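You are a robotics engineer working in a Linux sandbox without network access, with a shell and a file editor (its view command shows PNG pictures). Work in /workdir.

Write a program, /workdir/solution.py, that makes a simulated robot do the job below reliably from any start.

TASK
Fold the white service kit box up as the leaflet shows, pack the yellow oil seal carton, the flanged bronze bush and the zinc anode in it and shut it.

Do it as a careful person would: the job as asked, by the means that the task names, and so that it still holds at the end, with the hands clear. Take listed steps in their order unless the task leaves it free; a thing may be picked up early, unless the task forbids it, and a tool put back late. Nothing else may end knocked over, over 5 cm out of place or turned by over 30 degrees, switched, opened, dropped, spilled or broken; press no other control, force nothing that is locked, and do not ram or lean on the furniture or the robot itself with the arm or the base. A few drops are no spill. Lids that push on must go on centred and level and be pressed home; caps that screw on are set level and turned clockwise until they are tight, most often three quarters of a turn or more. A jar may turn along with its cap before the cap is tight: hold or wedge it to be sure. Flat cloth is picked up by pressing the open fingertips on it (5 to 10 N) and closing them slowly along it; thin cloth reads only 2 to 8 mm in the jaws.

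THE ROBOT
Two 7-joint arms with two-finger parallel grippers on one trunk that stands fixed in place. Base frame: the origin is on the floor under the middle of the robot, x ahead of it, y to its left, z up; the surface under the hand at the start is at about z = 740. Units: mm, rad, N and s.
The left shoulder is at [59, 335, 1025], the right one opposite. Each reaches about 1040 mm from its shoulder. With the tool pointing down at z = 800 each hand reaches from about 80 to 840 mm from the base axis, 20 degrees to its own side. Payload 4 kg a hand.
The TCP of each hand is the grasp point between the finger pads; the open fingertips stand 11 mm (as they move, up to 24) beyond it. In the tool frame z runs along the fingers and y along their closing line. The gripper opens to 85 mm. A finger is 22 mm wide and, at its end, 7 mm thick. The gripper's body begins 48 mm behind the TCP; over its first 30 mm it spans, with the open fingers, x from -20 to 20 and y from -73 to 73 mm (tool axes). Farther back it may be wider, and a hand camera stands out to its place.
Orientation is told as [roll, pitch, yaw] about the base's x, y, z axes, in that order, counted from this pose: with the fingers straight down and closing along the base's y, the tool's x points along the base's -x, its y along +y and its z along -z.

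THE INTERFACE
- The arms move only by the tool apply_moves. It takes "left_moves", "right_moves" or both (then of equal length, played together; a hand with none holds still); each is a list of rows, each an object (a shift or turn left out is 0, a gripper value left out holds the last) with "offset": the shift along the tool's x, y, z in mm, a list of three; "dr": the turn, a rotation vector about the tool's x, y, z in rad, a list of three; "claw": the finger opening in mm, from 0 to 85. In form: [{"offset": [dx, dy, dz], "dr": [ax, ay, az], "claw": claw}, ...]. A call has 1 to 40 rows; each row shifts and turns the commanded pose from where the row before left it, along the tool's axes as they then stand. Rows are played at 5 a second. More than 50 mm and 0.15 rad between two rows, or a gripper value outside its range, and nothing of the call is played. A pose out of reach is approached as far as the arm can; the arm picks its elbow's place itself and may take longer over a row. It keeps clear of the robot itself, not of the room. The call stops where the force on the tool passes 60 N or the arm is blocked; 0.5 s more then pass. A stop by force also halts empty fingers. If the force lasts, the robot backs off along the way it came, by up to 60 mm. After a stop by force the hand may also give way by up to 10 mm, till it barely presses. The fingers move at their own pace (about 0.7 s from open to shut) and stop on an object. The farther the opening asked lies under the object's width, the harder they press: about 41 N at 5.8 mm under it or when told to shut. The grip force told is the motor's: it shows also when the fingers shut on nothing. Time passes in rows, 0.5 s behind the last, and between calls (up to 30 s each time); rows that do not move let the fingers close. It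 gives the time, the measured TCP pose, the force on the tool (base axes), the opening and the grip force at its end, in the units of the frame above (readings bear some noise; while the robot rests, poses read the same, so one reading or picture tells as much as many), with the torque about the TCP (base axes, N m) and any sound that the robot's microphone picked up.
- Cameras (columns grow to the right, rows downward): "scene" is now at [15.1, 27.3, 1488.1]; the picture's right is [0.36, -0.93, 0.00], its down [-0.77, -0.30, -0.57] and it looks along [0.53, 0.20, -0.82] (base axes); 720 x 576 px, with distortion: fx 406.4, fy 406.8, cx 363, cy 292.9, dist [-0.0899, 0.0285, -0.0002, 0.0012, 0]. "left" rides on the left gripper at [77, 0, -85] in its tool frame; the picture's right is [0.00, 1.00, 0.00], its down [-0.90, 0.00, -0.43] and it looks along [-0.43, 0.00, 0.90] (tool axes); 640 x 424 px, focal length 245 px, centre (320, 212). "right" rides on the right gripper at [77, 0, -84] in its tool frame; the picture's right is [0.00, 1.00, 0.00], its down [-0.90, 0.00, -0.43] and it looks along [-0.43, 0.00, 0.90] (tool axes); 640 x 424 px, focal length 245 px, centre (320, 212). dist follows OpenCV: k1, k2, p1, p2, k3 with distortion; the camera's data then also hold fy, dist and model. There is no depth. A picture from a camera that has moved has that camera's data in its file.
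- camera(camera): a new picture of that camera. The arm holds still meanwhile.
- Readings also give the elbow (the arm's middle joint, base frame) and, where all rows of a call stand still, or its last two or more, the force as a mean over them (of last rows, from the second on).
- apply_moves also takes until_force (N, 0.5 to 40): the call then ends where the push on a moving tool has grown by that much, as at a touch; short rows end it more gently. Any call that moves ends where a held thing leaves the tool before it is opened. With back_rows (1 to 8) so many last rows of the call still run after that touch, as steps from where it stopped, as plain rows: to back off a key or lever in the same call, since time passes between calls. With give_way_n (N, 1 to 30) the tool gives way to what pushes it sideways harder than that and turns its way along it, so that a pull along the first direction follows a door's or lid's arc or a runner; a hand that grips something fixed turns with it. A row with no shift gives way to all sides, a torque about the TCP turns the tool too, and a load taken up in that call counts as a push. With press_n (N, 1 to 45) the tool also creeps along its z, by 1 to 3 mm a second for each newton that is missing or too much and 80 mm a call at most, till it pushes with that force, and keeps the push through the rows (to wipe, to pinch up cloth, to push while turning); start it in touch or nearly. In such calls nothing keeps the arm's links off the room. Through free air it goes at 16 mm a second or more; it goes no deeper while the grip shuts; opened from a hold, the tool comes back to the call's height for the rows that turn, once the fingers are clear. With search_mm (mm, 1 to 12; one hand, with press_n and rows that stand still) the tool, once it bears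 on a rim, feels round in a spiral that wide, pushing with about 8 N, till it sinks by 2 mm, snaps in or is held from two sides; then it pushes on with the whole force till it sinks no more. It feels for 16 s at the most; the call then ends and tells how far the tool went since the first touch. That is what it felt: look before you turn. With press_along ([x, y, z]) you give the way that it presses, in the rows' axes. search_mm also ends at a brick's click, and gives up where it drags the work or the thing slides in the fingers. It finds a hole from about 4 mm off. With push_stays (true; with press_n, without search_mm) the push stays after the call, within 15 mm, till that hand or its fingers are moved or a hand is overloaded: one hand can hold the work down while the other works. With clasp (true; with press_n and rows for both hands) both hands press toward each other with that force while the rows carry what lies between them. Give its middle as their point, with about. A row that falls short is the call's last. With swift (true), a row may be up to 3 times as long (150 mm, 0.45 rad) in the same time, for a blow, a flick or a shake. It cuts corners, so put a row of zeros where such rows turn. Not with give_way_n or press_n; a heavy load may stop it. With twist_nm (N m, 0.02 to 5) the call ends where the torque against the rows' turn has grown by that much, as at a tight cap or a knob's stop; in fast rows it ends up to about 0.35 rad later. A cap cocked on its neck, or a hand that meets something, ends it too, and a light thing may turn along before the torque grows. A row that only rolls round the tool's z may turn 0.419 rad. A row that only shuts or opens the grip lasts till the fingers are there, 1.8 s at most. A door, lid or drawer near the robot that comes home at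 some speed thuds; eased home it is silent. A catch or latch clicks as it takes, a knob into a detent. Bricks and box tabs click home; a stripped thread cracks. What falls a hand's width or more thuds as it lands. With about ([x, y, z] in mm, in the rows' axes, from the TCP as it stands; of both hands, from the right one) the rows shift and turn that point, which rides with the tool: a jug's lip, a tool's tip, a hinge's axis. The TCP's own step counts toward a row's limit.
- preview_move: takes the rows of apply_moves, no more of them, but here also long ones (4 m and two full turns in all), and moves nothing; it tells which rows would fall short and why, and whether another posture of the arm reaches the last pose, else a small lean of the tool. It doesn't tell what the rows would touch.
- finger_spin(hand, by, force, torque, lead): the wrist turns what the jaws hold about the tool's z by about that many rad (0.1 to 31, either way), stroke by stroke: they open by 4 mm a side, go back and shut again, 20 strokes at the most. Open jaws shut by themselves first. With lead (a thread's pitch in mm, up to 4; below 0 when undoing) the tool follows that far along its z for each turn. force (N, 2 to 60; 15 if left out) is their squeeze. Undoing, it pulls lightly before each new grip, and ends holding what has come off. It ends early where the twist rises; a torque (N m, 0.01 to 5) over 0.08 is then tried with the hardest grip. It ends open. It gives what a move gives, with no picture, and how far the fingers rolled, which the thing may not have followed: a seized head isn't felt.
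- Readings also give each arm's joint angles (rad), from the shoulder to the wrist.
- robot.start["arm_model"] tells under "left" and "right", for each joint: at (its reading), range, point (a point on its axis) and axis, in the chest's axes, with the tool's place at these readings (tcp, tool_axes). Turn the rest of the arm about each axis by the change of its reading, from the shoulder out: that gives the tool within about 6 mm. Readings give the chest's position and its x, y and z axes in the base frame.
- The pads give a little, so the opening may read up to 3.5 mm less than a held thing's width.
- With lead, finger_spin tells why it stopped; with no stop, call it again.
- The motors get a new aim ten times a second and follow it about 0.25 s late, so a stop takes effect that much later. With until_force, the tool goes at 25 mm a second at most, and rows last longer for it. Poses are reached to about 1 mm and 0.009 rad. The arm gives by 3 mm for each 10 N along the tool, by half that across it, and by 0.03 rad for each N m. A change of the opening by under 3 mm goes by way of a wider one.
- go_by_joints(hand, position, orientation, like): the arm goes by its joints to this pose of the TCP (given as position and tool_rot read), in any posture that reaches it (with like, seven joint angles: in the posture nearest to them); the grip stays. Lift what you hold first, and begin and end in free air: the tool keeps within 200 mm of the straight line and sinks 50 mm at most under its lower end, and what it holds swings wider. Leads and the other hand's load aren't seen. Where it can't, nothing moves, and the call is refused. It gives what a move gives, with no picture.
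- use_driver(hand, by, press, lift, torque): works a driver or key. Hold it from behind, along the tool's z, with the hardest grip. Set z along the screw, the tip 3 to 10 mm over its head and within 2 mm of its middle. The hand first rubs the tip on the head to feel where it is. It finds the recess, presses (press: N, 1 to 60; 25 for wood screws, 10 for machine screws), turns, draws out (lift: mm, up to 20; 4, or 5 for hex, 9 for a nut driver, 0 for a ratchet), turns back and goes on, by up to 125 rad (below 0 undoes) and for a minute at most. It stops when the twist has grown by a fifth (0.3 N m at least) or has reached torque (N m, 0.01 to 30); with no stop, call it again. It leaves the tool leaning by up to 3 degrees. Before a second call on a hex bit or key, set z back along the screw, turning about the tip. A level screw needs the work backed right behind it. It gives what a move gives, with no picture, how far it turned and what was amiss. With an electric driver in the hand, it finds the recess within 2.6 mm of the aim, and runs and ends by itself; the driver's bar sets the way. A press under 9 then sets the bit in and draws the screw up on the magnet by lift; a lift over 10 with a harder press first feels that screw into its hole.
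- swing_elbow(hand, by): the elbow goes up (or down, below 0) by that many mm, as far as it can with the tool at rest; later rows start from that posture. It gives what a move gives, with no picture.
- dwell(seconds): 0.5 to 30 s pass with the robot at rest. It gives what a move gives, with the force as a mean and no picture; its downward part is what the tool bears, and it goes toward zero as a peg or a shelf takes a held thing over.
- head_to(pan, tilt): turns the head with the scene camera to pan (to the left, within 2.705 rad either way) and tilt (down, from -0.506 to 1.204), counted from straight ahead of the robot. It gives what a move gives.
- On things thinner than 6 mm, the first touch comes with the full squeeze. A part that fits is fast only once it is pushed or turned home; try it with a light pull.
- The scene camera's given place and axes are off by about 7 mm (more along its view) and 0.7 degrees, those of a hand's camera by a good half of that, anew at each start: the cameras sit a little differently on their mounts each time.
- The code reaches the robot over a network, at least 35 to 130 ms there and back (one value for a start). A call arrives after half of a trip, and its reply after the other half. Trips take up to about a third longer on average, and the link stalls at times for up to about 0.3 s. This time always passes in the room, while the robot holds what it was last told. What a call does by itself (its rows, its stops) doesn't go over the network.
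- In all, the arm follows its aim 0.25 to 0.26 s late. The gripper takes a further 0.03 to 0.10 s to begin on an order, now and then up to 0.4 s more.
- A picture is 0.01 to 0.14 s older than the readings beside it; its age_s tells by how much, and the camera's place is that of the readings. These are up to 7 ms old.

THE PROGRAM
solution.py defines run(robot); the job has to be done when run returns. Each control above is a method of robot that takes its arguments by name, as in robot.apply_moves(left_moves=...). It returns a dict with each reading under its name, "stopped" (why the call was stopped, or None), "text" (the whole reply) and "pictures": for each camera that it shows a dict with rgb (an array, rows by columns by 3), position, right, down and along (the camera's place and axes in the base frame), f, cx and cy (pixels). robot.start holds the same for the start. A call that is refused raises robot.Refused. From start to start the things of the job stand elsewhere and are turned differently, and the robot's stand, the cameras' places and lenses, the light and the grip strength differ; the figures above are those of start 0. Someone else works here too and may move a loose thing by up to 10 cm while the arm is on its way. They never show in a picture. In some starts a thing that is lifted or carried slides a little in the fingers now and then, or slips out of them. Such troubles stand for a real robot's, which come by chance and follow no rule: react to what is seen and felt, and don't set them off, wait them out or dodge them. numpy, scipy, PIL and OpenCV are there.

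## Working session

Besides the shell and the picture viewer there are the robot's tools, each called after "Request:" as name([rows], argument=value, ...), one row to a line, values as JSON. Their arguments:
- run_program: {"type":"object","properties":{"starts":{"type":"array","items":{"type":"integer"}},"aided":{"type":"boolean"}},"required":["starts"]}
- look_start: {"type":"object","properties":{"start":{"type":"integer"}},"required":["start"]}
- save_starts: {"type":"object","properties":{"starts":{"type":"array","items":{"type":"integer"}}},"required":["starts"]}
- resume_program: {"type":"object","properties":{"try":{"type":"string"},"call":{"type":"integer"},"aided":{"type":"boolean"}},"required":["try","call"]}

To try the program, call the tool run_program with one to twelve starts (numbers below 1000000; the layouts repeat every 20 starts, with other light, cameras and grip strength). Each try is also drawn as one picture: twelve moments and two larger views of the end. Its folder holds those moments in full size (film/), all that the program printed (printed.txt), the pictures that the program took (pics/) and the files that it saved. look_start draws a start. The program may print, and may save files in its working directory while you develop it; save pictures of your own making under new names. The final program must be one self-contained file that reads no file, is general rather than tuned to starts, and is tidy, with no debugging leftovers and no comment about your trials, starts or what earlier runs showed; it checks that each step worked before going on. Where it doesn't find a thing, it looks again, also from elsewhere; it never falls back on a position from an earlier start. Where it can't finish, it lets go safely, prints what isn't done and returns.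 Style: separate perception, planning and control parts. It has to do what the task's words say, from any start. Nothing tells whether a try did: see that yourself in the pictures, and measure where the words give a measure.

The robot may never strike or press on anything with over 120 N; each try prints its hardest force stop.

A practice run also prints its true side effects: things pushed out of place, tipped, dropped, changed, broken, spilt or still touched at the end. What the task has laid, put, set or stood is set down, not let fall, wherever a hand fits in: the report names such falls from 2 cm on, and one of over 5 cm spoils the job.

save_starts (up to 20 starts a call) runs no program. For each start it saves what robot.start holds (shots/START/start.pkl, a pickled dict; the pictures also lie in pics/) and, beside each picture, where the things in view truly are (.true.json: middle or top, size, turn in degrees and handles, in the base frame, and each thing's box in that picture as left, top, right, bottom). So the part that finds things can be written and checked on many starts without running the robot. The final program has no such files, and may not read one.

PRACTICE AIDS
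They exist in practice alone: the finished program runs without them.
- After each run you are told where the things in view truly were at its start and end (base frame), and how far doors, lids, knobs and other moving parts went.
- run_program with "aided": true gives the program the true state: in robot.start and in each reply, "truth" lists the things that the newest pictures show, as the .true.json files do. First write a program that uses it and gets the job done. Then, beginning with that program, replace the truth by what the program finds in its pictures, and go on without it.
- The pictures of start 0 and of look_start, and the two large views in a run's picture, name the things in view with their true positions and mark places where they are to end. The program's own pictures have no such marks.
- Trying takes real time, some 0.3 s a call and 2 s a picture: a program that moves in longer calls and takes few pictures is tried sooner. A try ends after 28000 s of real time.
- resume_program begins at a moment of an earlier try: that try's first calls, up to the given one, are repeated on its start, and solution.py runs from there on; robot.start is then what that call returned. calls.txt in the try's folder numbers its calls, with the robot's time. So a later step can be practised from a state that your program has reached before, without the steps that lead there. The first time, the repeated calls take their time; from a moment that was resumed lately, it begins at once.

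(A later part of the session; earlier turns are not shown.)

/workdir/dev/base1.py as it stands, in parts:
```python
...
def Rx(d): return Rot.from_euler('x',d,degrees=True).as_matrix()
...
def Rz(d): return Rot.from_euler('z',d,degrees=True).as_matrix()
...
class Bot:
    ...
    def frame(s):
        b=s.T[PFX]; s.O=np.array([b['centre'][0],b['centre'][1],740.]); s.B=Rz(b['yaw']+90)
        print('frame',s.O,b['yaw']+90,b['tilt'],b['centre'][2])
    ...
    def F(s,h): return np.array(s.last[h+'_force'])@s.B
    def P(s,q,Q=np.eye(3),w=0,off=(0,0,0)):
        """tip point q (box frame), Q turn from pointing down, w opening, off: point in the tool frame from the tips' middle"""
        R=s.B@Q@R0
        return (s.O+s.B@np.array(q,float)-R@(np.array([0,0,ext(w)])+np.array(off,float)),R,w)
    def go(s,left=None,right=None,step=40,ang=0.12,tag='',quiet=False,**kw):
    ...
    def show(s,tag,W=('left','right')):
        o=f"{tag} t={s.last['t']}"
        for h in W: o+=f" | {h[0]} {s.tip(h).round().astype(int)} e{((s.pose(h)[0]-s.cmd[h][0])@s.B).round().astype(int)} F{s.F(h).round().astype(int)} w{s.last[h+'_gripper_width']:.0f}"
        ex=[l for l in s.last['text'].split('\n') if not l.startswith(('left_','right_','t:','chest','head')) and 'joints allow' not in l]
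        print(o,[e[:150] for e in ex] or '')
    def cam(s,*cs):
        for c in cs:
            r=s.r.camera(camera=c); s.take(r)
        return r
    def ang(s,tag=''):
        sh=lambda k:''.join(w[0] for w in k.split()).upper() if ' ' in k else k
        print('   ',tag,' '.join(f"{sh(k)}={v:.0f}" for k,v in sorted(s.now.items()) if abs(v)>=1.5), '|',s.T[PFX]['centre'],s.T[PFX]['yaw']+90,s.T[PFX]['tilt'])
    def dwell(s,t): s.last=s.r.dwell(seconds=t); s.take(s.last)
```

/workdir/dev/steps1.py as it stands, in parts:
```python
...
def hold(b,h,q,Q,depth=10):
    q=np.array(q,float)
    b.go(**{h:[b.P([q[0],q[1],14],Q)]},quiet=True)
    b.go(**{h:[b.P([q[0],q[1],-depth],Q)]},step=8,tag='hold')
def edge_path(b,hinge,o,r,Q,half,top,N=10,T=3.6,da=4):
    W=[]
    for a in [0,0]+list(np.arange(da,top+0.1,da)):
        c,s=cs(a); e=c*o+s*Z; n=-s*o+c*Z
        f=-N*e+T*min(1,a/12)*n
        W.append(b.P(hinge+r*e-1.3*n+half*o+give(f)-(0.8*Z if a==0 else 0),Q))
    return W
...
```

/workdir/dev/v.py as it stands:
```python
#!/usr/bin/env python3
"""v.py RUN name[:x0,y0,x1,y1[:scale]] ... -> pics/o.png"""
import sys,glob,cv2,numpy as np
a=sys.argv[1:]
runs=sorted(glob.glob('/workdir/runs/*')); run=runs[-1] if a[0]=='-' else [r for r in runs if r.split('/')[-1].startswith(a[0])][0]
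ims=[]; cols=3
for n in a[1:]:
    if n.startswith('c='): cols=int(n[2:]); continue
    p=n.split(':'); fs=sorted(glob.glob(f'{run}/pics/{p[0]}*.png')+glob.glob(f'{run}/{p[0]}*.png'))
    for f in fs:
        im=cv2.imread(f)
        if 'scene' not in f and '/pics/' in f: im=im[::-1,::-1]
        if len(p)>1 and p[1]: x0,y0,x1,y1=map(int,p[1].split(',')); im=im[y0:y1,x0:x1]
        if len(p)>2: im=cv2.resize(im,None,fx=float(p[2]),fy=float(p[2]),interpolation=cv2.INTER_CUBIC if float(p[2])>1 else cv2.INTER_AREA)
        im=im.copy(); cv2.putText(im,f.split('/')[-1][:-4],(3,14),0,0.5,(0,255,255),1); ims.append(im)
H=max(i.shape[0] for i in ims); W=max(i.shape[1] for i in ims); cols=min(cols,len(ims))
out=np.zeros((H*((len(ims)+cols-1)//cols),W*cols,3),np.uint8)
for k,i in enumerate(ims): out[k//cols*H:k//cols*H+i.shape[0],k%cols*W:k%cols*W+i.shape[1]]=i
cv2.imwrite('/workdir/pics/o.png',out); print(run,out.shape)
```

View /workdir/start0/pics/000_scene.png

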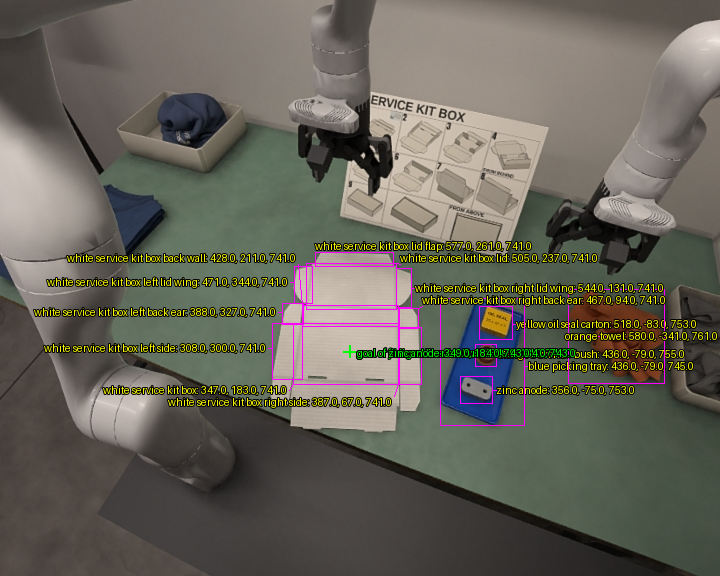

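View /workdir/pics/leaf2.png

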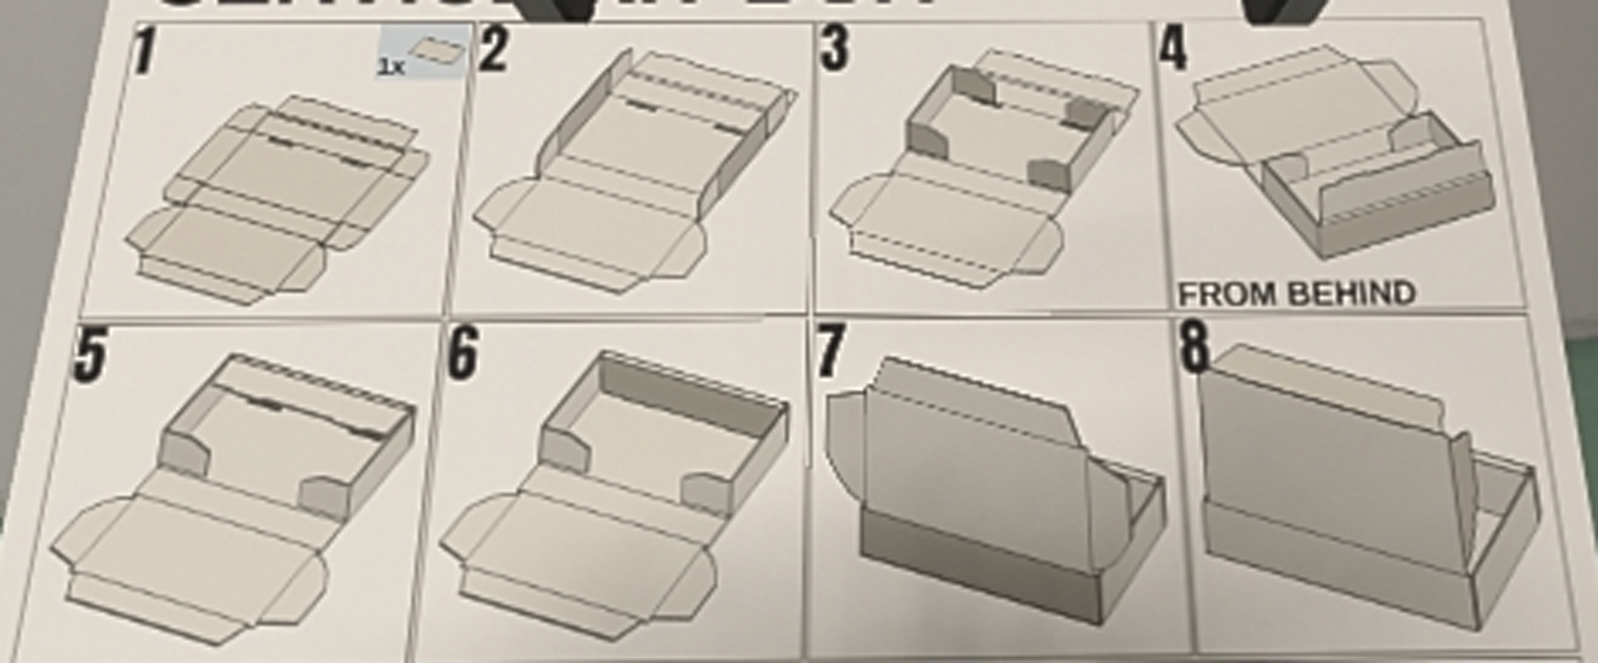

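```bash
cd /workdir; sed -n 20,70p runs/015_start8/calls.txt | tr '\n' ';'; echo; cat runs/013_start8/calls.txt | tr '\n' ';'
```

```text
20 49.1 s apply_moves;21 55.3 s apply_moves;22 56.7 s apply_moves;23 56.8 s camera;24 59.1 s apply_moves;25 65.3 s apply_moves;26 66.6 s apply_moves;27 68.6 s apply_moves;28 69.8 s apply_moves;29 71.0 s apply_moves;30 72.8 s apply_moves;31 79.0 s apply_moves;32 81.1 s apply_moves;33 83.3 s apply_moves;34 89.5 s apply_moves;35 90.9 s apply_moves;36 93.6 s apply_moves;37 93.7 s camera;38 98.0 s apply_moves;39 99.2 s apply_moves;40 100.4 s apply_moves;41 100.5 s camera;42 102.3 s apply_moves;43 103.3 s apply_moves;44 109.0 s apply_moves;45 111.4 s apply_moves;46 115.6 s apply_moves;47 118.5 s apply_moves;48 118.5 s camera;49 118.7 s camera;50 118.8 s camera;51 121.0 s apply_moves;52 121.1 s camera;53 121.2 s camera;54 122.4 s apply_moves;55 123.6 s apply_moves;56 124.6 s apply_moves;57 125.6 s apply_moves;58 126.6 s apply_moves;59 127.7 s apply_moves;60 128.7 s apply_moves;61 130.5 s apply_moves;62 130.6 s camera;63 130.7 s camera;64 132.9 s apply_moves;65 134.4 s apply_moves;66 134.5 s camera;67 134.7 s camera;68 134.8 s camera;
1 3.2 s apply_moves;2 4.4 s apply_moves;3 5.6 s apply_moves;4 5.7 s camera;5 7.8 s apply_moves;6 8.9 s apply_moves;7 13.3 s apply_moves;8 15.2 s apply_moves;9 21.7 s apply_moves;10 23.8 s apply_moves;11 26.0 s apply_moves;12 27.8 s apply_moves;13 29.0 s apply_moves;14 30.0 s apply_moves;15 31.0 s apply_moves;16 35.4 s apply_moves;17 37.2 s apply_moves;18 43.6 s apply_moves;19 45.6 s apply_moves;20 47.4 s apply_moves;21 53.6 s apply_moves;22 55.0 s apply_moves;23 55.1 s camera;24 57.4 s apply_moves;25 63.6 s apply_moves;26 65.2 s apply_moves;27 67.2 s apply_moves;28 68.2 s apply_moves;29 69.4 s apply_moves;30 71.2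 s apply_moves;31 77.4 s apply_moves;32 78.9 s apply_moves;33 81.1 s apply_moves;34 87.3 s apply_moves;35 89.5 s apply_moves;36 92.3 s apply_moves;37 92.4 s camera;38 92.5 s camera;39 92.6 s camera;
```

```bash
cd /workdir; python3 -c "
import cv2
for f in ['03_44s','07_100s','08_116s']:
    print(cv2.imread('runs/015_start8/film/'+f+'.png').shape)
"; python3 dev/v.py 015 film/03 film/07 film/08 054:150,180,450,450:2 c=2
```

```text
(400, 640, 3)
(400, 640, 3)
(400, 640, 3)
/workdir/runs/015_start8 (1080, 1280, 3)
```

View /workdir/pics/o.png

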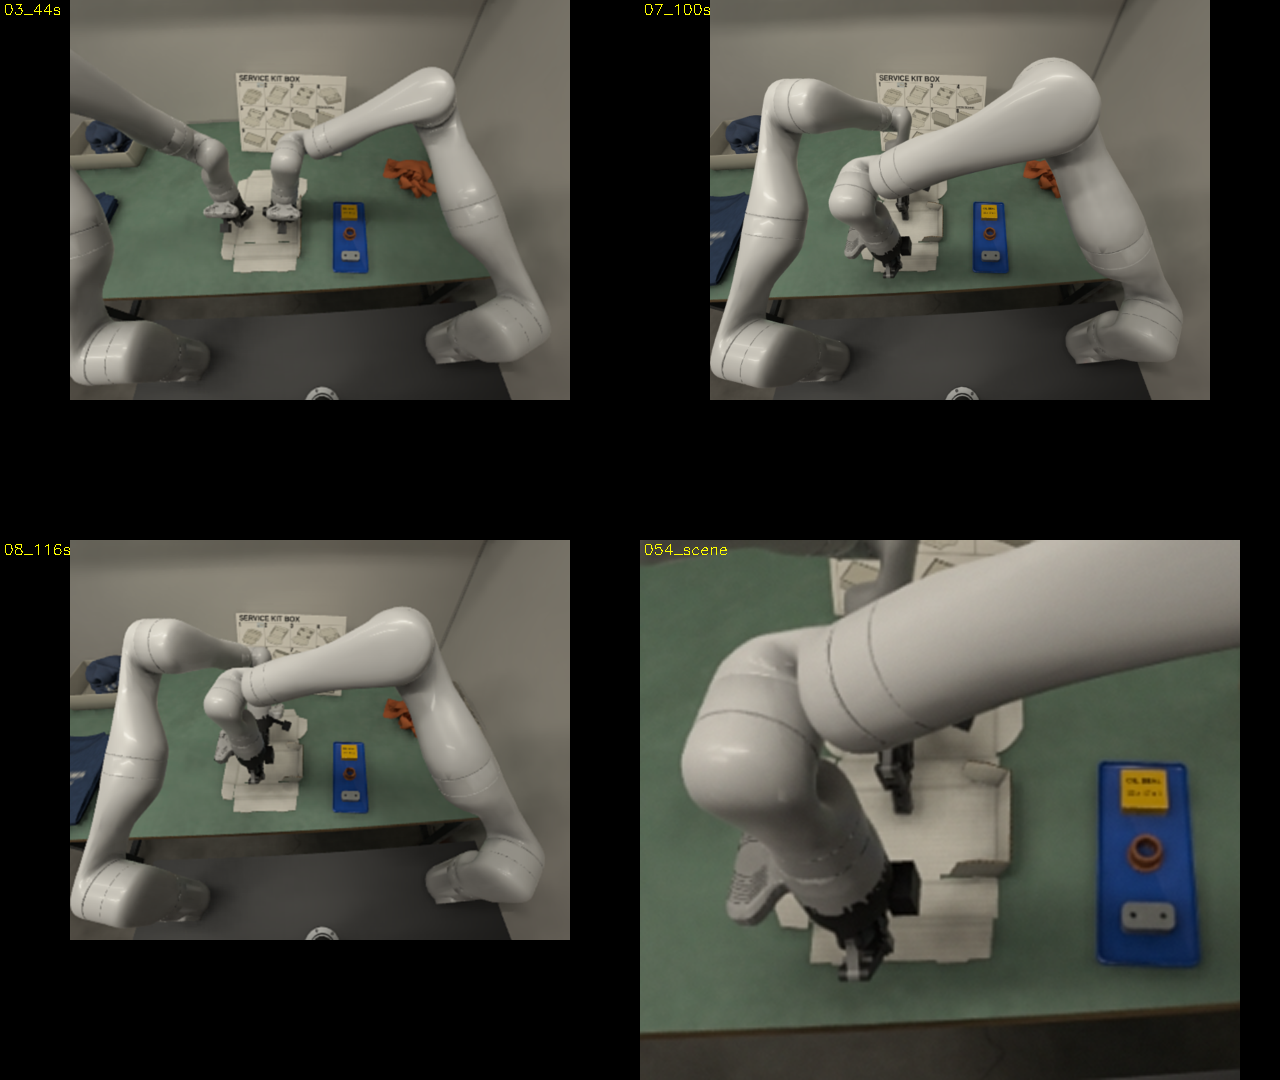

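```bash
cd /workdir; cat > dev/e16.py <<'E'
def run(robot):
    b=Bot(robot); b.cam('scene'); b.frame(); P=b.P
    H=Rx(-20); hinge=np.array([-64.1,0,1.3]); o=-U
    b.go(left=[P([20,50,90],H)],right=[P([-175,0,90],Rz(-90))],quiet=True)
    hold(b,'left',[20,50],H)
    for Q,half in ((Rz(-90),6),(np.eye(3),11)):
        b.go(right=[P(o*180+Z*40,Q),P(o*(162+half)+Z*12,Q)],quiet=True)
        b.go(right=[P(o*(162+half)+Z*-1.5,Q)]*2,step=7,tag='down')
        W=edge_path(b,hinge,o,92,Q,half,30,T=2.8,da=3)
        b.go(right=W[:2],step=6,tag='push')
        for k in range(2,8):
            b.go(right=W[k:k+1],step=6,tag=f'a{3*(k-1)}'); b.ang()
        b.go(right=[P(o*175+Z*45,Q)],quiet=True); b.ang()
E
cat dev/base1.py dev/steps1.py dev/e16.py > solution.py
```

```text
(no output)
```

Request:
run_program(starts=[8], aided=true)

```text
start 8: the program ran to its end; ended at 27 s after 24 calls; force stops 0; side effects: kit box is still touched; picture: runs/016_start8/film.png
truly, at the start (base frame, mm): white service kit box middle [449.0, 151.0, 741.0], turned -91.0 degrees; yellow oil seal carton middle [484.0, -127.0, 753.0], turned -95.0 degrees; white service kit box inside top [450.0, 151.0, 743.0], turned -91.0 degrees; flanged bronze bush middle [402.0, -119.0, 755.0], turned -95.0 degrees; zinc anode middle [323.0, -112.0, 753.0], turned -95.0 degrees; orange towel middle [630.0, -391.0, 761.0]; white service kit box back wall middle [534.0, 149.0, 741.0], turned to -0.0 degrees (shut 90.0, open 0.0); white service kit box lid middle [615.0, 147.0, 741.0], turned to -0.0 degrees (shut 90.0, open 0.0); white service kit box left back ear middle [537.0, 271.0, 741.0], turned to 0.0 degrees (shut 90.0, open 0.0); white service kit box left side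 middle [452.0, 274.0, 741.0], turned to 0.0 degrees (shut 90.0, open 0.0); white service kit box left lid wing middle [620.0, 259.0, 741.0], turned to 0.0 degrees (shut 90.0, open 0.0); white service kit box right back ear middle [531.0, 26.0, 741.0], turned to 0.0 degrees (shut 90.0, open 0.0); white service kit box front wall middle [363.0, 153.0, 741.0], turned to -0.0 degrees (shut 90.0, open 0.0); white service kit box right side middle [446.0, 28.0, 741.0], turned to 0.0 degrees (shut 90.0, open 0.0); white service kit box right lid wing middle [615.0, 34.0, 741.0], turned to 0.0 degrees (shut 90.0, open 0.0); white service kit box lid flap middle [691.0, 145.0, 741.0], turned to 0.0 degrees (shut 90.0, open 0.0)
truly, at the end (base frame, mm): white service kit box middle [450.0, 150.0, 741.0], turned -91.0 degrees; yellow oil seal carton middle [484.0, -127.0, 753.0], turned -95.0 degrees; white service kit box inside top [452.0, 150.0, 743.0], turned -91.0 degrees; flanged bronze bush middle [402.0, -119.0, 755.0], turned -95.0 degrees; zinc anode middle [323.0, -112.0, 753.0], turned -95.0 degrees; white service kit box left side middle [453.0, 273.0, 741.0], turned to 0.1 degrees (shut 90.0, open 0.0); white service kit box inner wall middle [315.0, 153.0, 742.0], turned to 0.3 degrees (shut 90.0, open 0.0); white service kit box back wall middle [536.0, 148.0, 741.0], turned to 0.1 degrees (shut 90.0, open 0.0); white service kit box left back ear middle [538.0, 271.0, 742.0], turned to 0.1 degrees (shut 90.0, open 0.0); white service kit box wall top middle [340.0, 152.0, 742.0], turned to 0.3 degrees (shut 90.0, open 0.0); white service kit box front wall middle [365.0, 152.0, 742.0], turned to -0.0 degrees (shut 90.0, open 0.0); white service kit box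 left front ear middle [365.0, 275.0, 742.0], turned to 0.0 degrees (shut 90.0, open 0.0); white service kit box left lid wing middle [622.0, 260.0, 742.0], turned to -0.0 degrees (shut 90.0, open 0.0); white service kit box lid middle [617.0, 147.0, 742.0], turned to -0.0 degrees (shut 90.0, open 0.0); white service kit box right front ear middle [360.0, 29.0, 742.0], turned to -0.0 degrees (shut 90.0, open 0.0); white service kit box right side middle [448.0, 27.0, 742.0], turned to 0.0 degrees (shut 90.0, open 0.0)
truly, parts that move: white service kit box back wall turns from 90 (shut) to 0 (open) degrees: -0 at the start, -0 to 0.1 on the way, 0.1 at the end; white service kit box lid turns from 90 (shut) to 0 (open) degrees: -0 at the start, -0 to -0 on the way, -0 at the end; white service kit box left back ear turns from 90 (shut) to 0 (open) degrees: 0 at the start, 0 to 0.1 on the way, 0.1 at the end; white service kit box left side turns from 90 (shut) to 0 (open) degrees: 0 at the start, 0 to 0.1 on the way, 0.1 at the end; white service kit box left lid wing turns from 90 (shut) to 0 (open) degrees: 0 at the start, 0 to 0 on the way, -0 at the end; white service kit box right back ear turns from 90 (shut) to 0 (open) degrees: 0 at the start, 0 to 0 on the way, 0 at the end; white service kit box front wall turns from 90 (shut) to 0 (open) degrees: -0 at the start, -0 to 11.2 on the way, -0 at the end; white service kit box right side turns from 90 (shut) to 0 (open) degrees: 0 at the start, 0 to 0 on the way, 0 at the end
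frame [449. 151. 740.] -1.0 0 741.0
hold t=5.8 | l [20 52  2] e[ 0  2 12] F[-7  4 31] w0 
down t=8.4 | r [-168    0    0] e[0 0 1] F[ 0 -1  0] w0 
push t=9.8 | r [-160    0    0] e[-5  0  1] F[-6  1  2] w0 
a3 t=10.6 | r [-160    0    5] e[-5  0  0] F[-6  0  0] w0 
     FW=2 | [449.0, 151.0, 741.0] -1.0 0
a6 t=11.4 | r [-160    0   10] e[-5  0  0] F[-5  1 -1] w0 
     FW=4 IW=2 WT=3 | [449.0, 151.0, 741.0] -1.0 0
a9 t=12.2 | r [-159    0   15] e[-5  0  0] F[-5  0  0] w0 
     FW=6 IW=3 WT=4 | [449.0, 151.0, 741.0] -1.0 0
a12 t=13.0 | r [-158    0   19] e[-4  0  0] F[-5  0  0] w0 
     FW=8 IW=4 WT=5 | [449.0, 151.0, 741.0] -1.0 0
a15 t=13.8 | r [-156    0   24] e[-4  0  0] F[-6 -1  0] w0 
     FW=9 IW=6 WT=6 | [449.0, 151.0, 741.0] -1.0 0
a18 t=14.6 | r [-154    0   29] e[-4  0  0] F[-5 -1 -1] w0 
     FW=11 IW=7 WT=8 | [449.0, 151.0, 741.0] -1.0 0
      | [449.0, 151.0, 741.0] -1.0 0
down t=20.4 | r [-174    1    0] e[-1  1  1] F[-1  1  2] w0 
push t=21.8 | r [-165    0    0] e[-5  0  0] F[-6  0  5] w0 
a3 t=22.6 | r [-165   -1    4] e[-5 -1 -1] F[-6  1  0] w0 
     FW=2 | [450.0, 150.0, 741.0] -1.0 0
a6 t=23.4 | r [-164   -1    8] e[-5 -1 -2] F[-5  1  0] w0 
     FW=4 WT=2 | [450.0, 150.0, 741.0] -1.0 0
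a9 t=24.2 | r [-164   -1   13] e[-5 -1 -1] F[-4  1  0] w0 
     FW=6 IW=3 WT=3 | [450.0, 150.0, 741.0] -1.0 0
a12 t=25.0 | r [-163   -1   18] e[-5 -1 -1] F[-6  0  0] w0 
     FW=8 IW=4 WT=5 | [450.0, 150.0, 741.0] -1.0 0
a15 t=25.8 | r [-162   -1   22] e[-5 -1 -2] F[-7  0  0] w0 
     FW=9 IW=5 WT=6 | [450.0, 150.0, 741.0] -1.0 0
a18 t=26.6 | r [-160   -1   27] e[-4 -1 -1] F[-6  0  1] w0 
     FW=11 IW=6 WT=7 | [450.0, 150.0, 741.0] -1.0 0
      | [450.0, 150.0, 741.0] -1.0 0
```

```bash
cd /workdir; sed -n '/^def run/,$p' runs/014_start8/solution.py; cut -c1-170 runs/014_start8/printed.txt | sed 's/right /R/g; s/left /L/g; s/back /b/g; s/front /f/g'
```

```text
def run(robot):
    b=Bot(robot); b.frame(); P=b.P
    b.go(left=P([0,50,100],Rx(-10)),right=P([0,-160,100]),quiet=True)
    hold(b,'left',[0,50],Rx(-10)); b.cam('scene')
    h='right'; fold_side(b,h)
    s=SG[h]; o=s*V; hinge=np.array([0,s*101.6,1.3]); Q=np.eye(3)
    for top,T in ((135,3.4),(140,8),(145,12),(150,16),(155,20)):
        W=[P(push_pt(hinge,o,43.1,Q,a,d=8,T=np.interp(a,[130,top+0.1],[3.4,T])),Q) for a in np.linspace(65,top,8)]
        b.go(**{h:W},step=12,quiet=True); b.dwell(6); b.show('over',[h]); b.ang()
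        b.go(**{h:W[::-1]},step=12,quiet=True); b.ang()
    b.go(**{h:P(o*135+Z*70,Q)},quiet=True)
    fold_ear(b,h,-1,175); fold_ear(b,h,1,165)
    W=[P(push_pt(hinge,o,43.1,Q,a,d=12,T=2),Q) for a in np.linspace(55,97,5)]
    b.go(**{h:[P(o*145+Z*70,Q)]+W},step=12,tag='nudge'); b.ang(); b.go(**{h:W[0]},quiet=True); b.ang()
frame [449. 151. 740.] -1.0 0 741.0
hold t=5.1 | l [ 0 51  2] e[ 0  1 12] F[-6  4 29] w0 
lift t=12.0 | r [   1 -128   37] e[ 1 -4  2] F[ 2 -7  4] w0 
     RS=60 | [449.0, 151.0, 741.0] -1.0 0
     RS=26 | [449.0, 151.0, 741.0] -1.0 0
over t=20.2 | r [  0 -89  22] e[0 0 2] F[ 0 -1  3] w0 
     RS=134 | [449.0, 151.0, 741.0] -1.0 0
     RS=74 | [449.0, 151.0, 741.0] -1.0 0
over t=31.8 | r [  0 -86  25] e[ 0 -1  1] F[ 1 -1  2] w0 
     RS=134 | [449.0, 151.0, 741.0] -1.0 0
     RS=79 | [449.0, 151.0, 741.0] -1.0 0
over t=42.8 | r [  0 -83  23] e[ 0 -2  3] F[-2 -4  5] w0 
     RBE=-10 RFE=-10 RS=139 | [449.0, 151.0, 741.0] -1.0 0
     RS=83 | [449.0, 151.0, 741.0] -1.0 0
over t=53.8 | r [ -1 -81  19] e[-1 -2  3] F[-1 -7  7] w0 
     RBE=-28 RFE=-28 RS=146 | [449.0, 151.0, 741.0] -1.0 0
     RBE=-12 RFE=-12 RS=87 | [449.0, 151.0, 741.0] -1.0 0
over t=64.8 | r [  0 -78  16] e[ 0 -1  4] F[ 1 -2  8] w0 
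     RBE=-57 RFE=-57 RS=154 | [450.0, 151.0, 741.0] -1.0 0
     RBE=-28 RFE=-28 RS=91 | [450.0, 151.0, 741.0] -1.0 0
over t=75.8 | r [  0 -77  13] e[ 0 -2  5] F[-3 -7  9] w0 
     RBE=-73 RFE=-73 RS=159 | [450.0, 151.0, 741.0] -1.0 0
     RBE=-40 RFE=-40 RS=95 | [450.0, 151.0, 741.0] -1.0 0
ear t=87.0 | r [-27 -93  26] e[-1  2  1] F[-2  4  1] w0 
     RBE=-40 RFE=-13 RS=81 | [450.0, 151.0, 741.0] -1.0 0
     RBE=-40 RFE=-13 RS=82 | [450.0, 151.0, 741.0] -1.0 0
ear t=97.0 | r [ 28 -88  28] e[-1  0  1] F[0 0 0] w0 
     RBE=-40 RFE=-13 RS=83 | [450.0, 151.0, 741.0] -1.0 0
     RBE=-40 RFE=-13 RS=83 | [450.0, 151.0, 741.0] -1.0 0
nudge t=102.3 | r [   0 -109   32] e[0 0 0] F[0 0 0] w0 
     RBE=-40 RFE=-13 RS=100 | [450.0, 151.0, 741.0] -1.0 0
     RBE=-40 RFE=-13 RS=95 | [450.0, 151.0, 741.0] -1.0 0
```

```bash
cd /workdir; cat > dev/steps3.py <<'E'
U=np.array([1.,0,0]); V=np.array([0,1.,0]); Z=np.array([0,0,1.]); I3=np.eye(3)
KL,KZ=1.4,2.3
def give(f): return np.array([f[0]/KL,f[1]/KL,f[2]/KZ])
def cs(a): return np.cos(np.radians(a)),np.sin(np.radians(a))
TIP=np.array([[x,y,z] for x in (-11,11) for y,z in ((-6,0),(6,0),(-11.5,6),(11.5,6))],float)
def support(n,Q): return np.max(-(TIP@Q.T)@n)
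SG={'left':1,'right':-1}; OTHER={'left':'right','right':'left'}
def hold(b,h,q,Q,depth=11):
    q=np.array(q,float)
    b.go(**{h:[b.P([q[0],q[1],14],Q)]},quiet=True)
    b.go(**{h:[b.P([q[0],q[1],-depth],Q)]},step=8,tag='hold')
def lift_edge(b,h,hinge,o,r,Q,N0,N1,top=60,da=4,half=6):
    P=b.P; edge=hinge+r*o-1.3*Z
    for attempt in range(3):
        b.go(**{h:[P(edge+o*(half+9)+Z*12,Q)]},quiet=True)
        b.go(**{h:[P(edge+o*(half+6)-Z*1.5,Q),P(edge+o*(half-N0/KL)-Z*1.5,Q)]},step=6,tag='push')
        N=b.F(h)@o; extra=np.clip((N0-N)/KL,-3,4)
        W=[]
        for a in np.arange(0,top+0.1,da):
            c,s=cs(a); e=c*o+s*Z; n=-s*o+c*Z
            W.append(P(hinge+r*e-1.3*n+o*(half-extra-np.interp(a,[15,top],[N0,N1])/KL)-Z*np.interp(a,[0,top],[1,2.5]),Q))
        b.go(**{h:W},step=6,tag='lift'); b.ang(); ok=b.F(h)@o>2
        c,s=cs(top); out=edge+o*(half+12)
        b.go(**{h:[P(hinge+o*(r*c+16)+Z*(r*s+6),Q),P(out+Z*(r*s),Q)]},step=15,quiet=True); b.ang()
        if ok: return True
    return False
def push_pt(hinge,o,r,Q,a,d=13,T=3.4,wide=11.5):
    c,s=cs(a); e=c*o+s*Z; n=-s*o+c*Z
    if a<=90: p=hinge+r*e-1.3*n+wide*o-d*Z
    else:
        p=hinge+(r-d)*e-1.3*n+wide*o
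        p=p-n*((p-hinge)@n+1.3+support(-n,Q))
    p=p+give(T*n); p[2]=max(p[2],2)
    return p
def fold_panel(b,h,hinge,o,r,Q,top,T=3.6,Tend=11,wait=6):
    P=b.P
    lift_edge(b,h,hinge,o,r,Q,13,7)
    b.go(**{h:[P(hinge+o*(r+18)+Z*7,Q)]},step=20,quiet=True)
    W=[P(push_pt(hinge,o,r,Q,a,d=np.interp(a,[90,130],[13,8]),T=np.interp(a,[130,top],[T,Tend])),Q) for a in np.linspace(30,top,16)]
    b.go(**{h:W},step=10,quiet=True); b.dwell(wait); b.show('over',[h]); b.ang()
    b.go(**{h:[P(push_pt(hinge,o,r,Q,a,d=8,T=0),Q) for a in (130,110,90,75)]+[P(hinge+o*30+Z*(r+25),Q)]},step=20,quiet=True); b.ang()
def fold_side(b,h): fold_panel(b,h,np.array([0,SG[h]*101.6,1.3]),SG[h]*V,43.1,I3,144)
def ear_pt(s,f,phi,al,Q,r=36,sh=24):
    o=s*V; c,sn=cs(al); e=c*o+sn*Z; n=-sn*o+c*Z
    cp,sp=cs(phi); d=f*U*cp+n*sp; m=-f*U*sp+n*cp
    p=np.array([f*60.6,s*101.6,1.3])+sh*e+r*d-1.3*m
    mh=m-Z*m[2]; k=np.linalg.norm(mh); mh/=k
    return p-mh*support(-m,Q)/k+give(1.4*m)
def fold_ear(b,h,f,top=157):
    s=SG[h]; Q=I3; P=b.P
    p0=np.array([f*96,s*134,22.])
    b.go(**{h:[P(p0+Z*45,Q),P(p0,Q)]},step=30,quiet=True)
    W=[P(ear_pt(s,f,p,np.interp(p,[0,30,90,150],[86,93,86,80]),Q),Q) for p in np.linspace(0,top,16)]
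    b.go(**{h:W+[W[-1]]*14},step=12,tag='ear'); b.ang()
    q=ear_pt(s,f,top-30,82,Q)
    b.go(**{h:[P(q,Q),P(q+Z*45,Q)]},step=20,quiet=True); b.ang()
def nudge(b,h):
    s=SG[h]; o=s*V; hinge=np.array([0,s*101.6,1.3]); Q=I3; P=b.P
    W=[P(push_pt(hinge,o,43.1,Q,a,d=12,T=2),Q) for a in np.linspace(60,95,4)]
    b.go(**{h:[P(o*140+Z*70,Q),P(o*140+Z*30,Q)]},quiet=True)
    b.go(**{h:W},step=8,tag='nudge'); b.ang(); b.go(**{h:[P(o*130+Z*32,Q),P(o*130+Z*70,Q)]},quiet=True); b.ang()
def sides_ears(b):
    P=b.P
    b.go(left=P([0,50,100],Rx(-10)),right=P([0,-160,100]),quiet=True)
    hold(b,'left',[0,50],Rx(-10)); b.cam('scene')
    fold_side(b,'right')
    b.go(left=[P([0,50,30],Rx(-10)),P([0,160,70])],right=[P([0,-135,70]),P([0,-45,70],Rx(10))],quiet=True)
    hold(b,'right',[0,-45],Rx(10))
    fold_side(b,'left')
    fold_ear(b,'left',-1); fold_ear(b,'left',1); nudge(b,'left')
    b.go(left=[P([0,100,70]),P([0,100,70]),P([0,45,70],Rx(-10))],right=[P([0,-45,70],Rx(10)),P([0,-135,70]),P([0,-135,70])],quiet=True)
    hold(b,'left',[0,45],Rx(-10))
    fold_ear(b,'right',1); fold_ear(b,'right',-1); nudge(b,'right')
    b.go(left=[P([0,45,70],Rx(-10)),P([60,120,200])],right=[P([-20,-130,70]),P([60,-120,200])],quiet=True)
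    b.cam('scene'); b.ang()
E
cat > dev/e17.py <<'E'
def run(robot):
    b=Bot(robot); b.cam('scene'); b.frame(); sides_ears(b)
E
cat dev/base1.py dev/steps3.py dev/e17.py > solution.py
```

```text
(no output)
```

Request:
run_program(starts=[8], aided=true)

```text
start 8: the program ran to its end; ended at 115 s after 47 calls; force stops 0; side effects: none; picture: runs/017_start8/film.png
truly, at the start (base frame, mm): white service kit box middle [449.0, 151.0, 741.0], turned -91.0 degrees; yellow oil seal carton middle [484.0, -127.0, 753.0], turned -95.0 degrees; white service kit box inside top [450.0, 151.0, 743.0], turned -91.0 degrees; flanged bronze bush middle [402.0, -119.0, 755.0], turned -95.0 degrees; zinc anode middle [323.0, -112.0, 753.0], turned -95.0 degrees; orange towel middle [630.0, -391.0, 761.0]; white service kit box back wall middle [534.0, 149.0, 741.0], turned to -0.0 degrees (shut 90.0, open 0.0); white service kit box lid middle [615.0, 147.0, 741.0], turned to -0.0 degrees (shut 90.0, open 0.0); white service kit box left back ear middle [537.0, 271.0, 741.0], turned to 0.0 degrees (shut 90.0, open 0.0); white service kit box left side middle [452.0, 274.0, 741.0], turned to 0.0 degrees (shut 90.0, open 0.0); white service kit box left lid wing middle [620.0, 259.0, 741.0], turned to 0.0 degrees (shut 90.0, open 0.0); white service kit box right back ear middle [531.0, 26.0, 741.0], turned to 0.0 degrees (shut 90.0, open 0.0); white service kit box front wall middle [363.0, 153.0, 741.0], turned to -0.0 degrees (shut 90.0, open 0.0); white service kit box right side middle [446.0, 28.0, 741.0], turned to 0.0 degrees (shut 90.0, open 0.0); white service kit box right lid wing middle [615.0, 34.0, 741.0], turned to 0.0 degrees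 (shut 90.0, open 0.0); white service kit box lid flap middle [691.0, 145.0, 741.0], turned to 0.0 degrees (shut 90.0, open 0.0)
truly, at the end (base frame, mm): white service kit box middle [471.0, 140.0, 741.0], turned -95.0 degrees; yellow oil seal carton middle [484.0, -127.0, 753.0], turned -95.0 degrees; white service kit box inside top [473.0, 139.0, 743.0], turned -95.0 degrees; flanged bronze bush middle [402.0, -119.0, 755.0], turned -95.0 degrees; zinc anode middle [323.0, -112.0, 753.0], turned -95.0 degrees; white service kit box left side middle [481.0, 243.0, 763.0], turned to 83.7 degrees (shut 90.0, open 0.0); white service kit box right back ear middle [546.0, 26.0, 763.0], turned to -6.6 degrees (shut 90.0, open 0.0); white service kit box right side middle [461.0, 37.0, 763.0], turned to 84.9 degrees (shut 90.0, open 0.0); white service kit box left back ear middle [566.0, 237.0, 763.0], turned to -5.2 degrees (shut 90.0, open 0.0); white service kit box right front ear middle [395.0, 69.0, 765.0], turned to 72.0 degrees (shut 90.0, open 0.0); white service kit box left front ear middle [393.0, 251.0, 763.0], turned to 0.9 degrees (shut 90.0, open 0.0); white service kit box back wall middle [556.0, 132.0, 742.0], turned to 0.0 degrees (shut 90.0, open 0.0); white service kit box right lid wing middle [629.0, 11.0, 742.0], turned to 0.0 degrees (shut 90.0, open 0.0); white service kit box left lid wing middle [650.0, 236.0, 742.0], turned to 0.0 degrees (shut 90.0, open 0.0); white service kit box lid middle [637.0, 124.0, 742.0], turned to -0.0 degrees (shut 90.0, open 0.0); white service kit box front wall middle [386.0, 148.0, 742.0], turned to 0.0 degrees (shut 90.0, open 0.0)
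truly, parts that move: white service kit box back wall turns from 90 (shut) to 0 (open) degrees: -0 at the start, -0 to 0.6 on the way, 0 at the end; white service kit box lid turns from 90 (shut) to 0 (open) degrees: -0 at the start, -0.7 to -0 on the way, -0 at the end; white service kit box left back ear turns from 90 (shut) to 0 (open) degrees: 0 at the start, -20.8 to 0.1 on the way, -5.2 at the end; white service kit box left side turns from 90 (shut) to 0 (open) degrees: 0 at the start, 0 to 143.5 on the way, 83.7 at the end; white service kit box left lid wing turns from 90 (shut) to 0 (open) degrees: 0 at the start, 0 to 0 on the way, 0 at the end; white service kit box right back ear turns from 90 (shut) to 0 (open) degrees: 0 at the start, -25 to 0.1 on the way, -6.6 at the end; white service kit box front wall turns from 90 (shut) to 0 (open) degrees: -0 at the start, -0.1 to 1.2 on the way, 0 at the end; white service kit box right side turns from 90 (shut) to 0 (open) degrees: 0 at the start, 0 to 145 on the way, 84.9 at the end
frame [449. 151. 740.] -1.0 0 741.0
hold t=5.2 | l [-1 50  2] e[-1  0 13] F[-7  4 30] w0 
push t=8.5 | r [   1 -149    0] e[ 1 -7  1] F[ -2 -12   5] w0 
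lift t=12.3 | r [   1 -129   36] e[ 1 -5  1] F[ 1 -6  6] w0 
     RS=59 | [449.0, 151.0, 741.0] -1.0 0
     RS=26 | [449.0, 151.0, 741.0] -1.0 0
over t=26.3 | r [  1 -81  19] e[ 1 -2  2] F[-1 -7  7] w0 
     RBE=-25 RFE=-25 RS=145 | [449.0, 151.0, 741.0] -1.0 0
     RBE=-10 RFE=-10 RS=85 | [449.0, 151.0, 741.0] -1.0 0
hold t=32.9 | r [  0 -46   2] e[ 0 -1 13] F[-3 -6 22] w0 
push t=35.7 | l [  0 150   0] e[0 8 1] F[ 1 12  3] w0 
lift t=39.5 | l [  0 129  36] e[0 5 1] F[1 6 3] w0 
     LS=57 RBE=-10 RFE=-10 RS=85 | [449.0, 151.0, 741.0] -1.0 0
     LS=25 RBE=-10 RFE=-10 RS=85 | [449.0, 151.0, 741.0] -1.0 0
over t=52.5 | l [-1 81 20] e[-1  2  4] F[0 5 8] w0 
     LBE=-21 LFE=-21 LS=144 RBE=-10 RFE=-10 RS=85 | [449.0, 151.0, 741.0] -1.0 0
     LBE=-7 LFE=-8 LS=84 RBE=-10 RFE=-10 RS=85 | [450.0, 151.0, 741.0] -1.0 0
ear t=63.8 | l [-32  77  29] e[ 1 -2  1] F[-1 -1  4] w0 
     LBE=-7 LS=126 RBE=-10 RFE=-10 RS=84 | [470.0, 135.0, 741.0] -5.0 0
     LBE=-7 LFE=2 LS=84 RBE=-10 RFE=-10 RS=84 | [470.0, 135.0, 741.0] -5.0 0
ear t=74.5 | l [34 79 29] e[1 0 1] F[-1  1  1] w0 
     LBE=-5 LS=120 RBE=-10 RFE=-10 RS=84 | [469.0, 135.0, 741.0] -5.0 0
     LBE=-5 LS=84 RBE=-10 RFE=-10 RS=84 | [469.0, 135.0, 741.0] -5.0 0
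nudge t=79.6 | l [  1 110  33] e[1 0 0] F[0 0 1] w0 
     LBE=-5 LS=84 RBE=-10 RFE=-10 RS=84 | [469.0, 135.0, 741.0] -5.0 0
     LBE=-5 LS=84 RBE=-10 RFE=-10 RS=84 | [469.0, 135.0, 741.0] -5.0 0
hold t=86.3 | l [ 0 43  2] e[ 0 -2 13] F[-4  2 30] w0 
ear t=95.7 | r [ 32 -78  27] e[-1  1  0] F[ 1 -1  0] w0 
     LBE=-5 LS=84 RBE=-7 RFE=-10 RS=85 | [467.0, 134.0, 741.0] -5.0 0
     LBE=-5 LS=84 RBE=-7 RFE=-10 RS=85 | [467.0, 134.0, 741.0] -5.0 0
ear t=106.3 | r [-34 -78  28] e[0 1 0] F[-1  1  0] w0 
     LBE=-5 LS=84 RBE=-7 RFE=129 RS=79 | [472.0, 140.0, 741.0] -6.0 0
     LBE=-5 LS=84 RBE=-7 RFE=72 RS=79 | [472.0, 140.0, 741.0] -6.0 0
nudge t=111.3 | r [   2 -123   30] e[  2 -12  -2] F[ -2 -20   3] w0 
     LBE=-5 LS=84 RBE=-7 RFE=72 RS=92 | [473.0, 141.0, 741.0] -5.0 0
     LBE=-5 LS=84 RBE=-7 RFE=72 RS=85 | [473.0, 141.0, 741.0] -5.0 0
     LBE=-5 LS=84 RBE=-7 RFE=72 RS=85 | [471.0, 140.0, 741.0] -5.0 0
```

```bash
cd /workdir; ls runs/017_start8/film; sed -n 18,26p runs/017_start8/calls.txt; python3 dev/v.py 017 film/05:200,120,400,300:3 film/06:200,120,400,300:3 c=2
```

```text
00_0s.png
01_5s.png
02_5s.png
03_20s.png
04_32s.png
05_46s.png
06_53s.png
07_74s.png
08_85s.png
09_106s.png
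10_113s.png
11_115s.png
18 35.7 s apply_moves
19 39.5 s apply_moves
20 40.9 s apply_moves
21 41.9 s apply_moves
22 45.9 s apply_moves
23 52.5 s dwell
24 54.4 s apply_moves
25 57.0 s apply_moves
26 63.8 s apply_moves
/workdir/runs/017_start8 (540, 1200, 3)
```

View /workdir/pics/o.png

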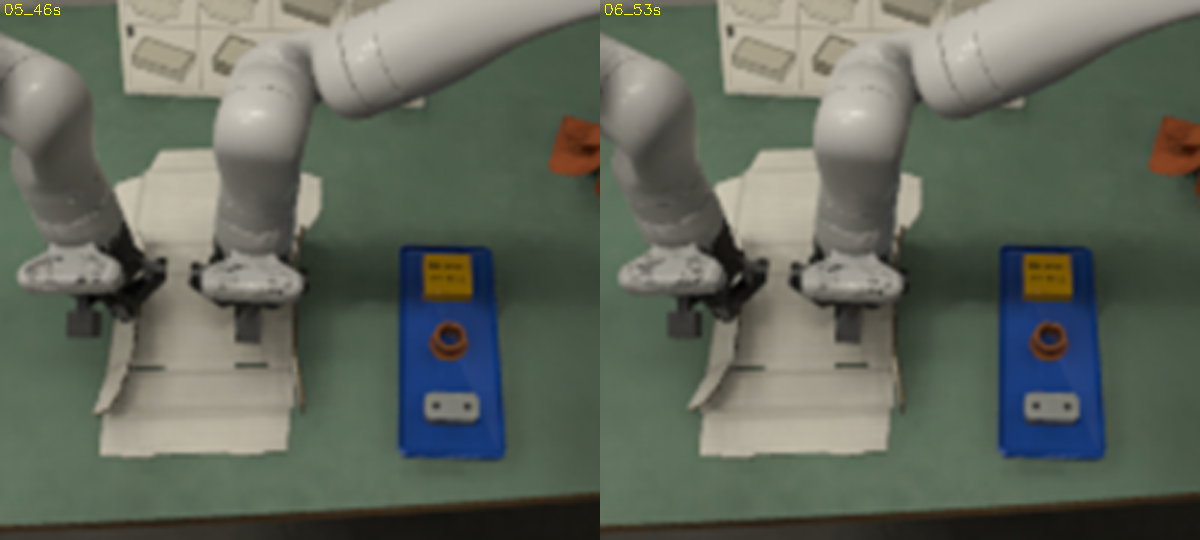

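```bash
cd /workdir; cat > dev/e18.py <<'E'
def run(robot):
    b=Bot(robot); b.cam('scene'); b.frame(); b.ang(); P=b.P; h='left'; f=-1; s=1; Q=I3
    p0=np.array([f*96,s*134,22.])
    b.go(**{h:[P(p0+Z*45,Q),P(p0,Q)]},step=30,tag='p0'); b.ang()
    W=[P(ear_pt(s,f,p,np.interp(p,[0,30,90,150],[86,93,86,80]),Q),Q) for p in np.linspace(0,157,16)]
    for w in W[:10]:
        b.go(left=w,step=12); b.ang()
E
cat dev/base1.py dev/steps3.py dev/e18.py > solution.py
```

```text
(no output)
```

Request:
resume_program(try="017_start8", call=24, aided=true)

```text
start 8: the program ran to its end; ended at 64 s after 12 calls; force stops 0; side effects: kit box is still touched; kit box left front ear is still touched; picture: runs/018_start8/film.png
truly, at the start (base frame, mm): white service kit box middle [449.0, 151.0, 741.0], turned -91.0 degrees; yellow oil seal carton middle [484.0, -127.0, 753.0], turned -95.0 degrees; white service kit box inside top [450.0, 151.0, 743.0], turned -91.0 degrees; flanged bronze bush middle [402.0, -119.0, 755.0], turned -95.0 degrees; zinc anode middle [323.0, -112.0, 753.0], turned -95.0 degrees; orange towel middle [630.0, -391.0, 761.0]; white service kit box back wall middle [534.0, 149.0, 741.0], turned to -0.0 degrees (shut 90.0, open 0.0); white service kit box lid middle [615.0, 147.0, 741.0], turned to -0.0 degrees (shut 90.0, open 0.0); white service kit box left back ear middle [537.0, 271.0, 741.0], turned to 0.0 degrees (shut 90.0, open 0.0); white service kit box left side middle [452.0, 274.0, 741.0], turned to 0.0 degrees (shut 90.0, open 0.0); white service kit box left lid wing middle [620.0, 259.0, 741.0], turned to 0.0 degrees (shut 90.0, open 0.0); white service kit box right back ear middle [531.0,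 26.0, 741.0], turned to 0.0 degrees (shut 90.0, open 0.0); white service kit box front wall middle [363.0, 153.0, 741.0], turned to -0.0 degrees (shut 90.0, open 0.0); white service kit box right side middle [446.0, 28.0, 741.0], turned to 0.0 degrees (shut 90.0, open 0.0); white service kit box right lid wing middle [615.0, 34.0, 741.0], turned to 0.0 degrees (shut 90.0, open 0.0); white service kit box lid flap middle [691.0, 145.0, 741.0], turned to 0.0 degrees (shut 90.0, open 0.0)
truly, at the end (base frame, mm): white service kit box middle [462.0, 143.0, 744.0], turned -92.0 degrees; yellow oil seal carton middle [484.0, -127.0, 753.0], turned -95.0 degrees; white service kit box inside top [464.0, 143.0, 746.0], turned -92.0 degrees; flanged bronze bush middle [402.0, -119.0, 755.0], turned -95.0 degrees; zinc anode middle [323.0, -112.0, 753.0], turned -95.0 degrees; white service kit box left front ear middle [379.0, 229.0, 762.0], turned to 16.5 degrees (shut 90.0, open 0.0); white service kit box right side middle [460.0, 39.0, 766.0], turned to 83.7 degrees (shut 90.0, open 0.0); white service kit box front wall middle [377.0, 146.0, 745.0], turned to -10.4 degrees (shut 90.0, open 0.0); white service kit box wall top middle [352.0, 147.0, 742.0], turned to 3.1 degrees (shut 90.0, open 0.0); white service kit box left side middle [466.0, 232.0, 762.0], turned to 125.9 degrees (shut 90.0, open 0.0); white service kit box back wall middle [548.0, 140.0, 741.0], turned to 2.9 degrees (shut 90.0, open 0.0); white service kit box right front ear middle [372.0, 39.0, 770.0], turned to -7.3 degrees (shut 90.0, open 0.0); white service kit box inner wall middle [328.0, 148.0, 741.0], turned to 4.7 degrees (shut 90.0, open 0.0); white service kit box right back ear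 middle [545.0, 33.0, 761.0], turned to -7.3 degrees (shut 90.0, open 0.0); white service kit box left back ear middle [551.0, 231.0, 759.0], turned to -5.1 degrees (shut 90.0, open 0.0); white service kit box lid middle [629.0, 137.0, 742.0], turned to -0.0 degrees (shut 90.0, open 0.0)
truly, parts that move: white service kit box back wall turns from 90 (shut) to 0 (open) degrees: -0 at the start, -0 to 2.9 on the way, 2.9 at the end; white service kit box lid turns from 90 (shut) to 0 (open) degrees: -0 at the start, -0.1 to -0 on the way, -0 at the end; white service kit box left back ear turns from 90 (shut) to 0 (open) degrees: 0 at the start, -17.8 to 0.1 on the way, -5.1 at the end; white service kit box left side turns from 90 (shut) to 0 (open) degrees: 0 at the start, 0 to 142.4 on the way, 125.9 at the end; white service kit box left lid wing turns from 90 (shut) to 0 (open) degrees: 0 at the start, 0 to 0 on the way, 0 at the end; white service kit box right back ear turns from 90 (shut) to 0 (open) degrees: 0 at the start, -20.8 to 0.1 on the way, -7.3 at the end; white service kit box front wall turns from 90 (shut) to 0 (open) degrees: -0 at the start, -10.4 to -0 on the way, -10.4 at the end; white service kit box right side turns from 90 (shut) to 0 (open) degrees: 0 at the start, 0 to 143.5 on the way, 83.7 at the end
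frame [450. 152. 740.] -1.0 0 741.0
     LBE=-5 LFE=-5 LS=83 RBE=-7 RFE=-7 RS=84 | [450.0, 152.0, 741.0] -1.0 0
p0 t=55.2 | l [-97 133  23] e[-1 -1  1] F[ 0  0 -1] w0 
     LBE=-5 LFE=-5 LS=83 RBE=-7 RFE=-7 RS=84 | [450.0, 152.0, 741.0] -1.0 0
 t=57.0 | l [-97 115  25] e[ 0 -1  0] F[1 0 0] w0 
     LBE=-5 LFE=5 LS=88 RBE=-7 RFE=-7 RS=84 | [450.0, 152.0, 741.0] -1.0 0
 t=57.8 | l [-99 108  25] e[-1 -1  0] F[0 1 0] w0 
     LBE=-5 LFE=12 LS=92 RBE=-7 RFE=-7 RS=84 | [450.0, 152.0, 741.0] -1.0 0
 t=58.6 | l [-101  103   25] e[-1  0  0] F[ 0  2 -1] w0 
     LBE=-5 LFE=15 LS=97 RBE=-7 RFE=-7 RS=84 | [450.0, 152.0, 741.0] -1.0 0
 t=59.4 | l [-100   98   25] e[-1  3  1] F[0 6 2] w0 
     FW=-3 IW=2 LBE=-5 LFE=15 LS=106 RBE=-7 RFE=-7 RS=84 | [450.0, 152.0, 742.0] -1.0 1
 t=60.2 | l [-100   94   25] e[-2  4  0] F[-2  9  0] w0 
     BW=2 FW=-5 IW=3 LBE=-5 LFE=15 LS=113 RBE=-7 RFE=-7 RS=84 | [450.0, 152.0, 743.0] -1.0 1
 t=61.0 | l [-100   90   25] e[-4  7  0] F[-4 12 -1] w0 
     BW=2 FW=-8 IW=4 LBE=-5 LFE=16 LS=120 RBE=-7 RFE=-7 RS=84 WT=2 | [450.0, 152.0, 744.0] -1.0 2
 t=61.8 | l [-98  85  25] e[-6  7 -1] F[-7 16  2] w0 
     BW=3 FW=-10 IW=5 LBE=-5 LFE=16 LS=124 RBE=-7 RFE=-7 RS=84 WT=2 | [452.0, 151.0, 744.0] -1.0 3
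 t=62.6 | l [-95  82  25] e[-10   9  -1] F[-11  18   2] w0 
     BW=3 FW=-10 IW=5 LBE=-5 LFE=17 LS=125 RBE=-7 RFE=-7 RS=84 WT=3 | [455.0, 149.0, 744.0] -1.0 3
 t=63.5 | l [-90  80  27] e[-12  11  -1] F[-14  20   5] w0 
     BW=3 FW=-10 IW=5 LBE=-5 LFE=17 LS=126 RBE=-7 RFE=-7 RS=84 WT=3 | [458.0, 147.0, 745.0] -1.0 3
 t=64.3 | l [-83  77  27] e[-12  10  -1] F[-17  18   7] w0 
     BW=3 FW=-10 IW=5 LBE=-5 LFE=16 LS=126 RBE=-7 RFE=-7 RS=84 WT=3 | [462.0, 143.0, 744.0] -2.0 3
```

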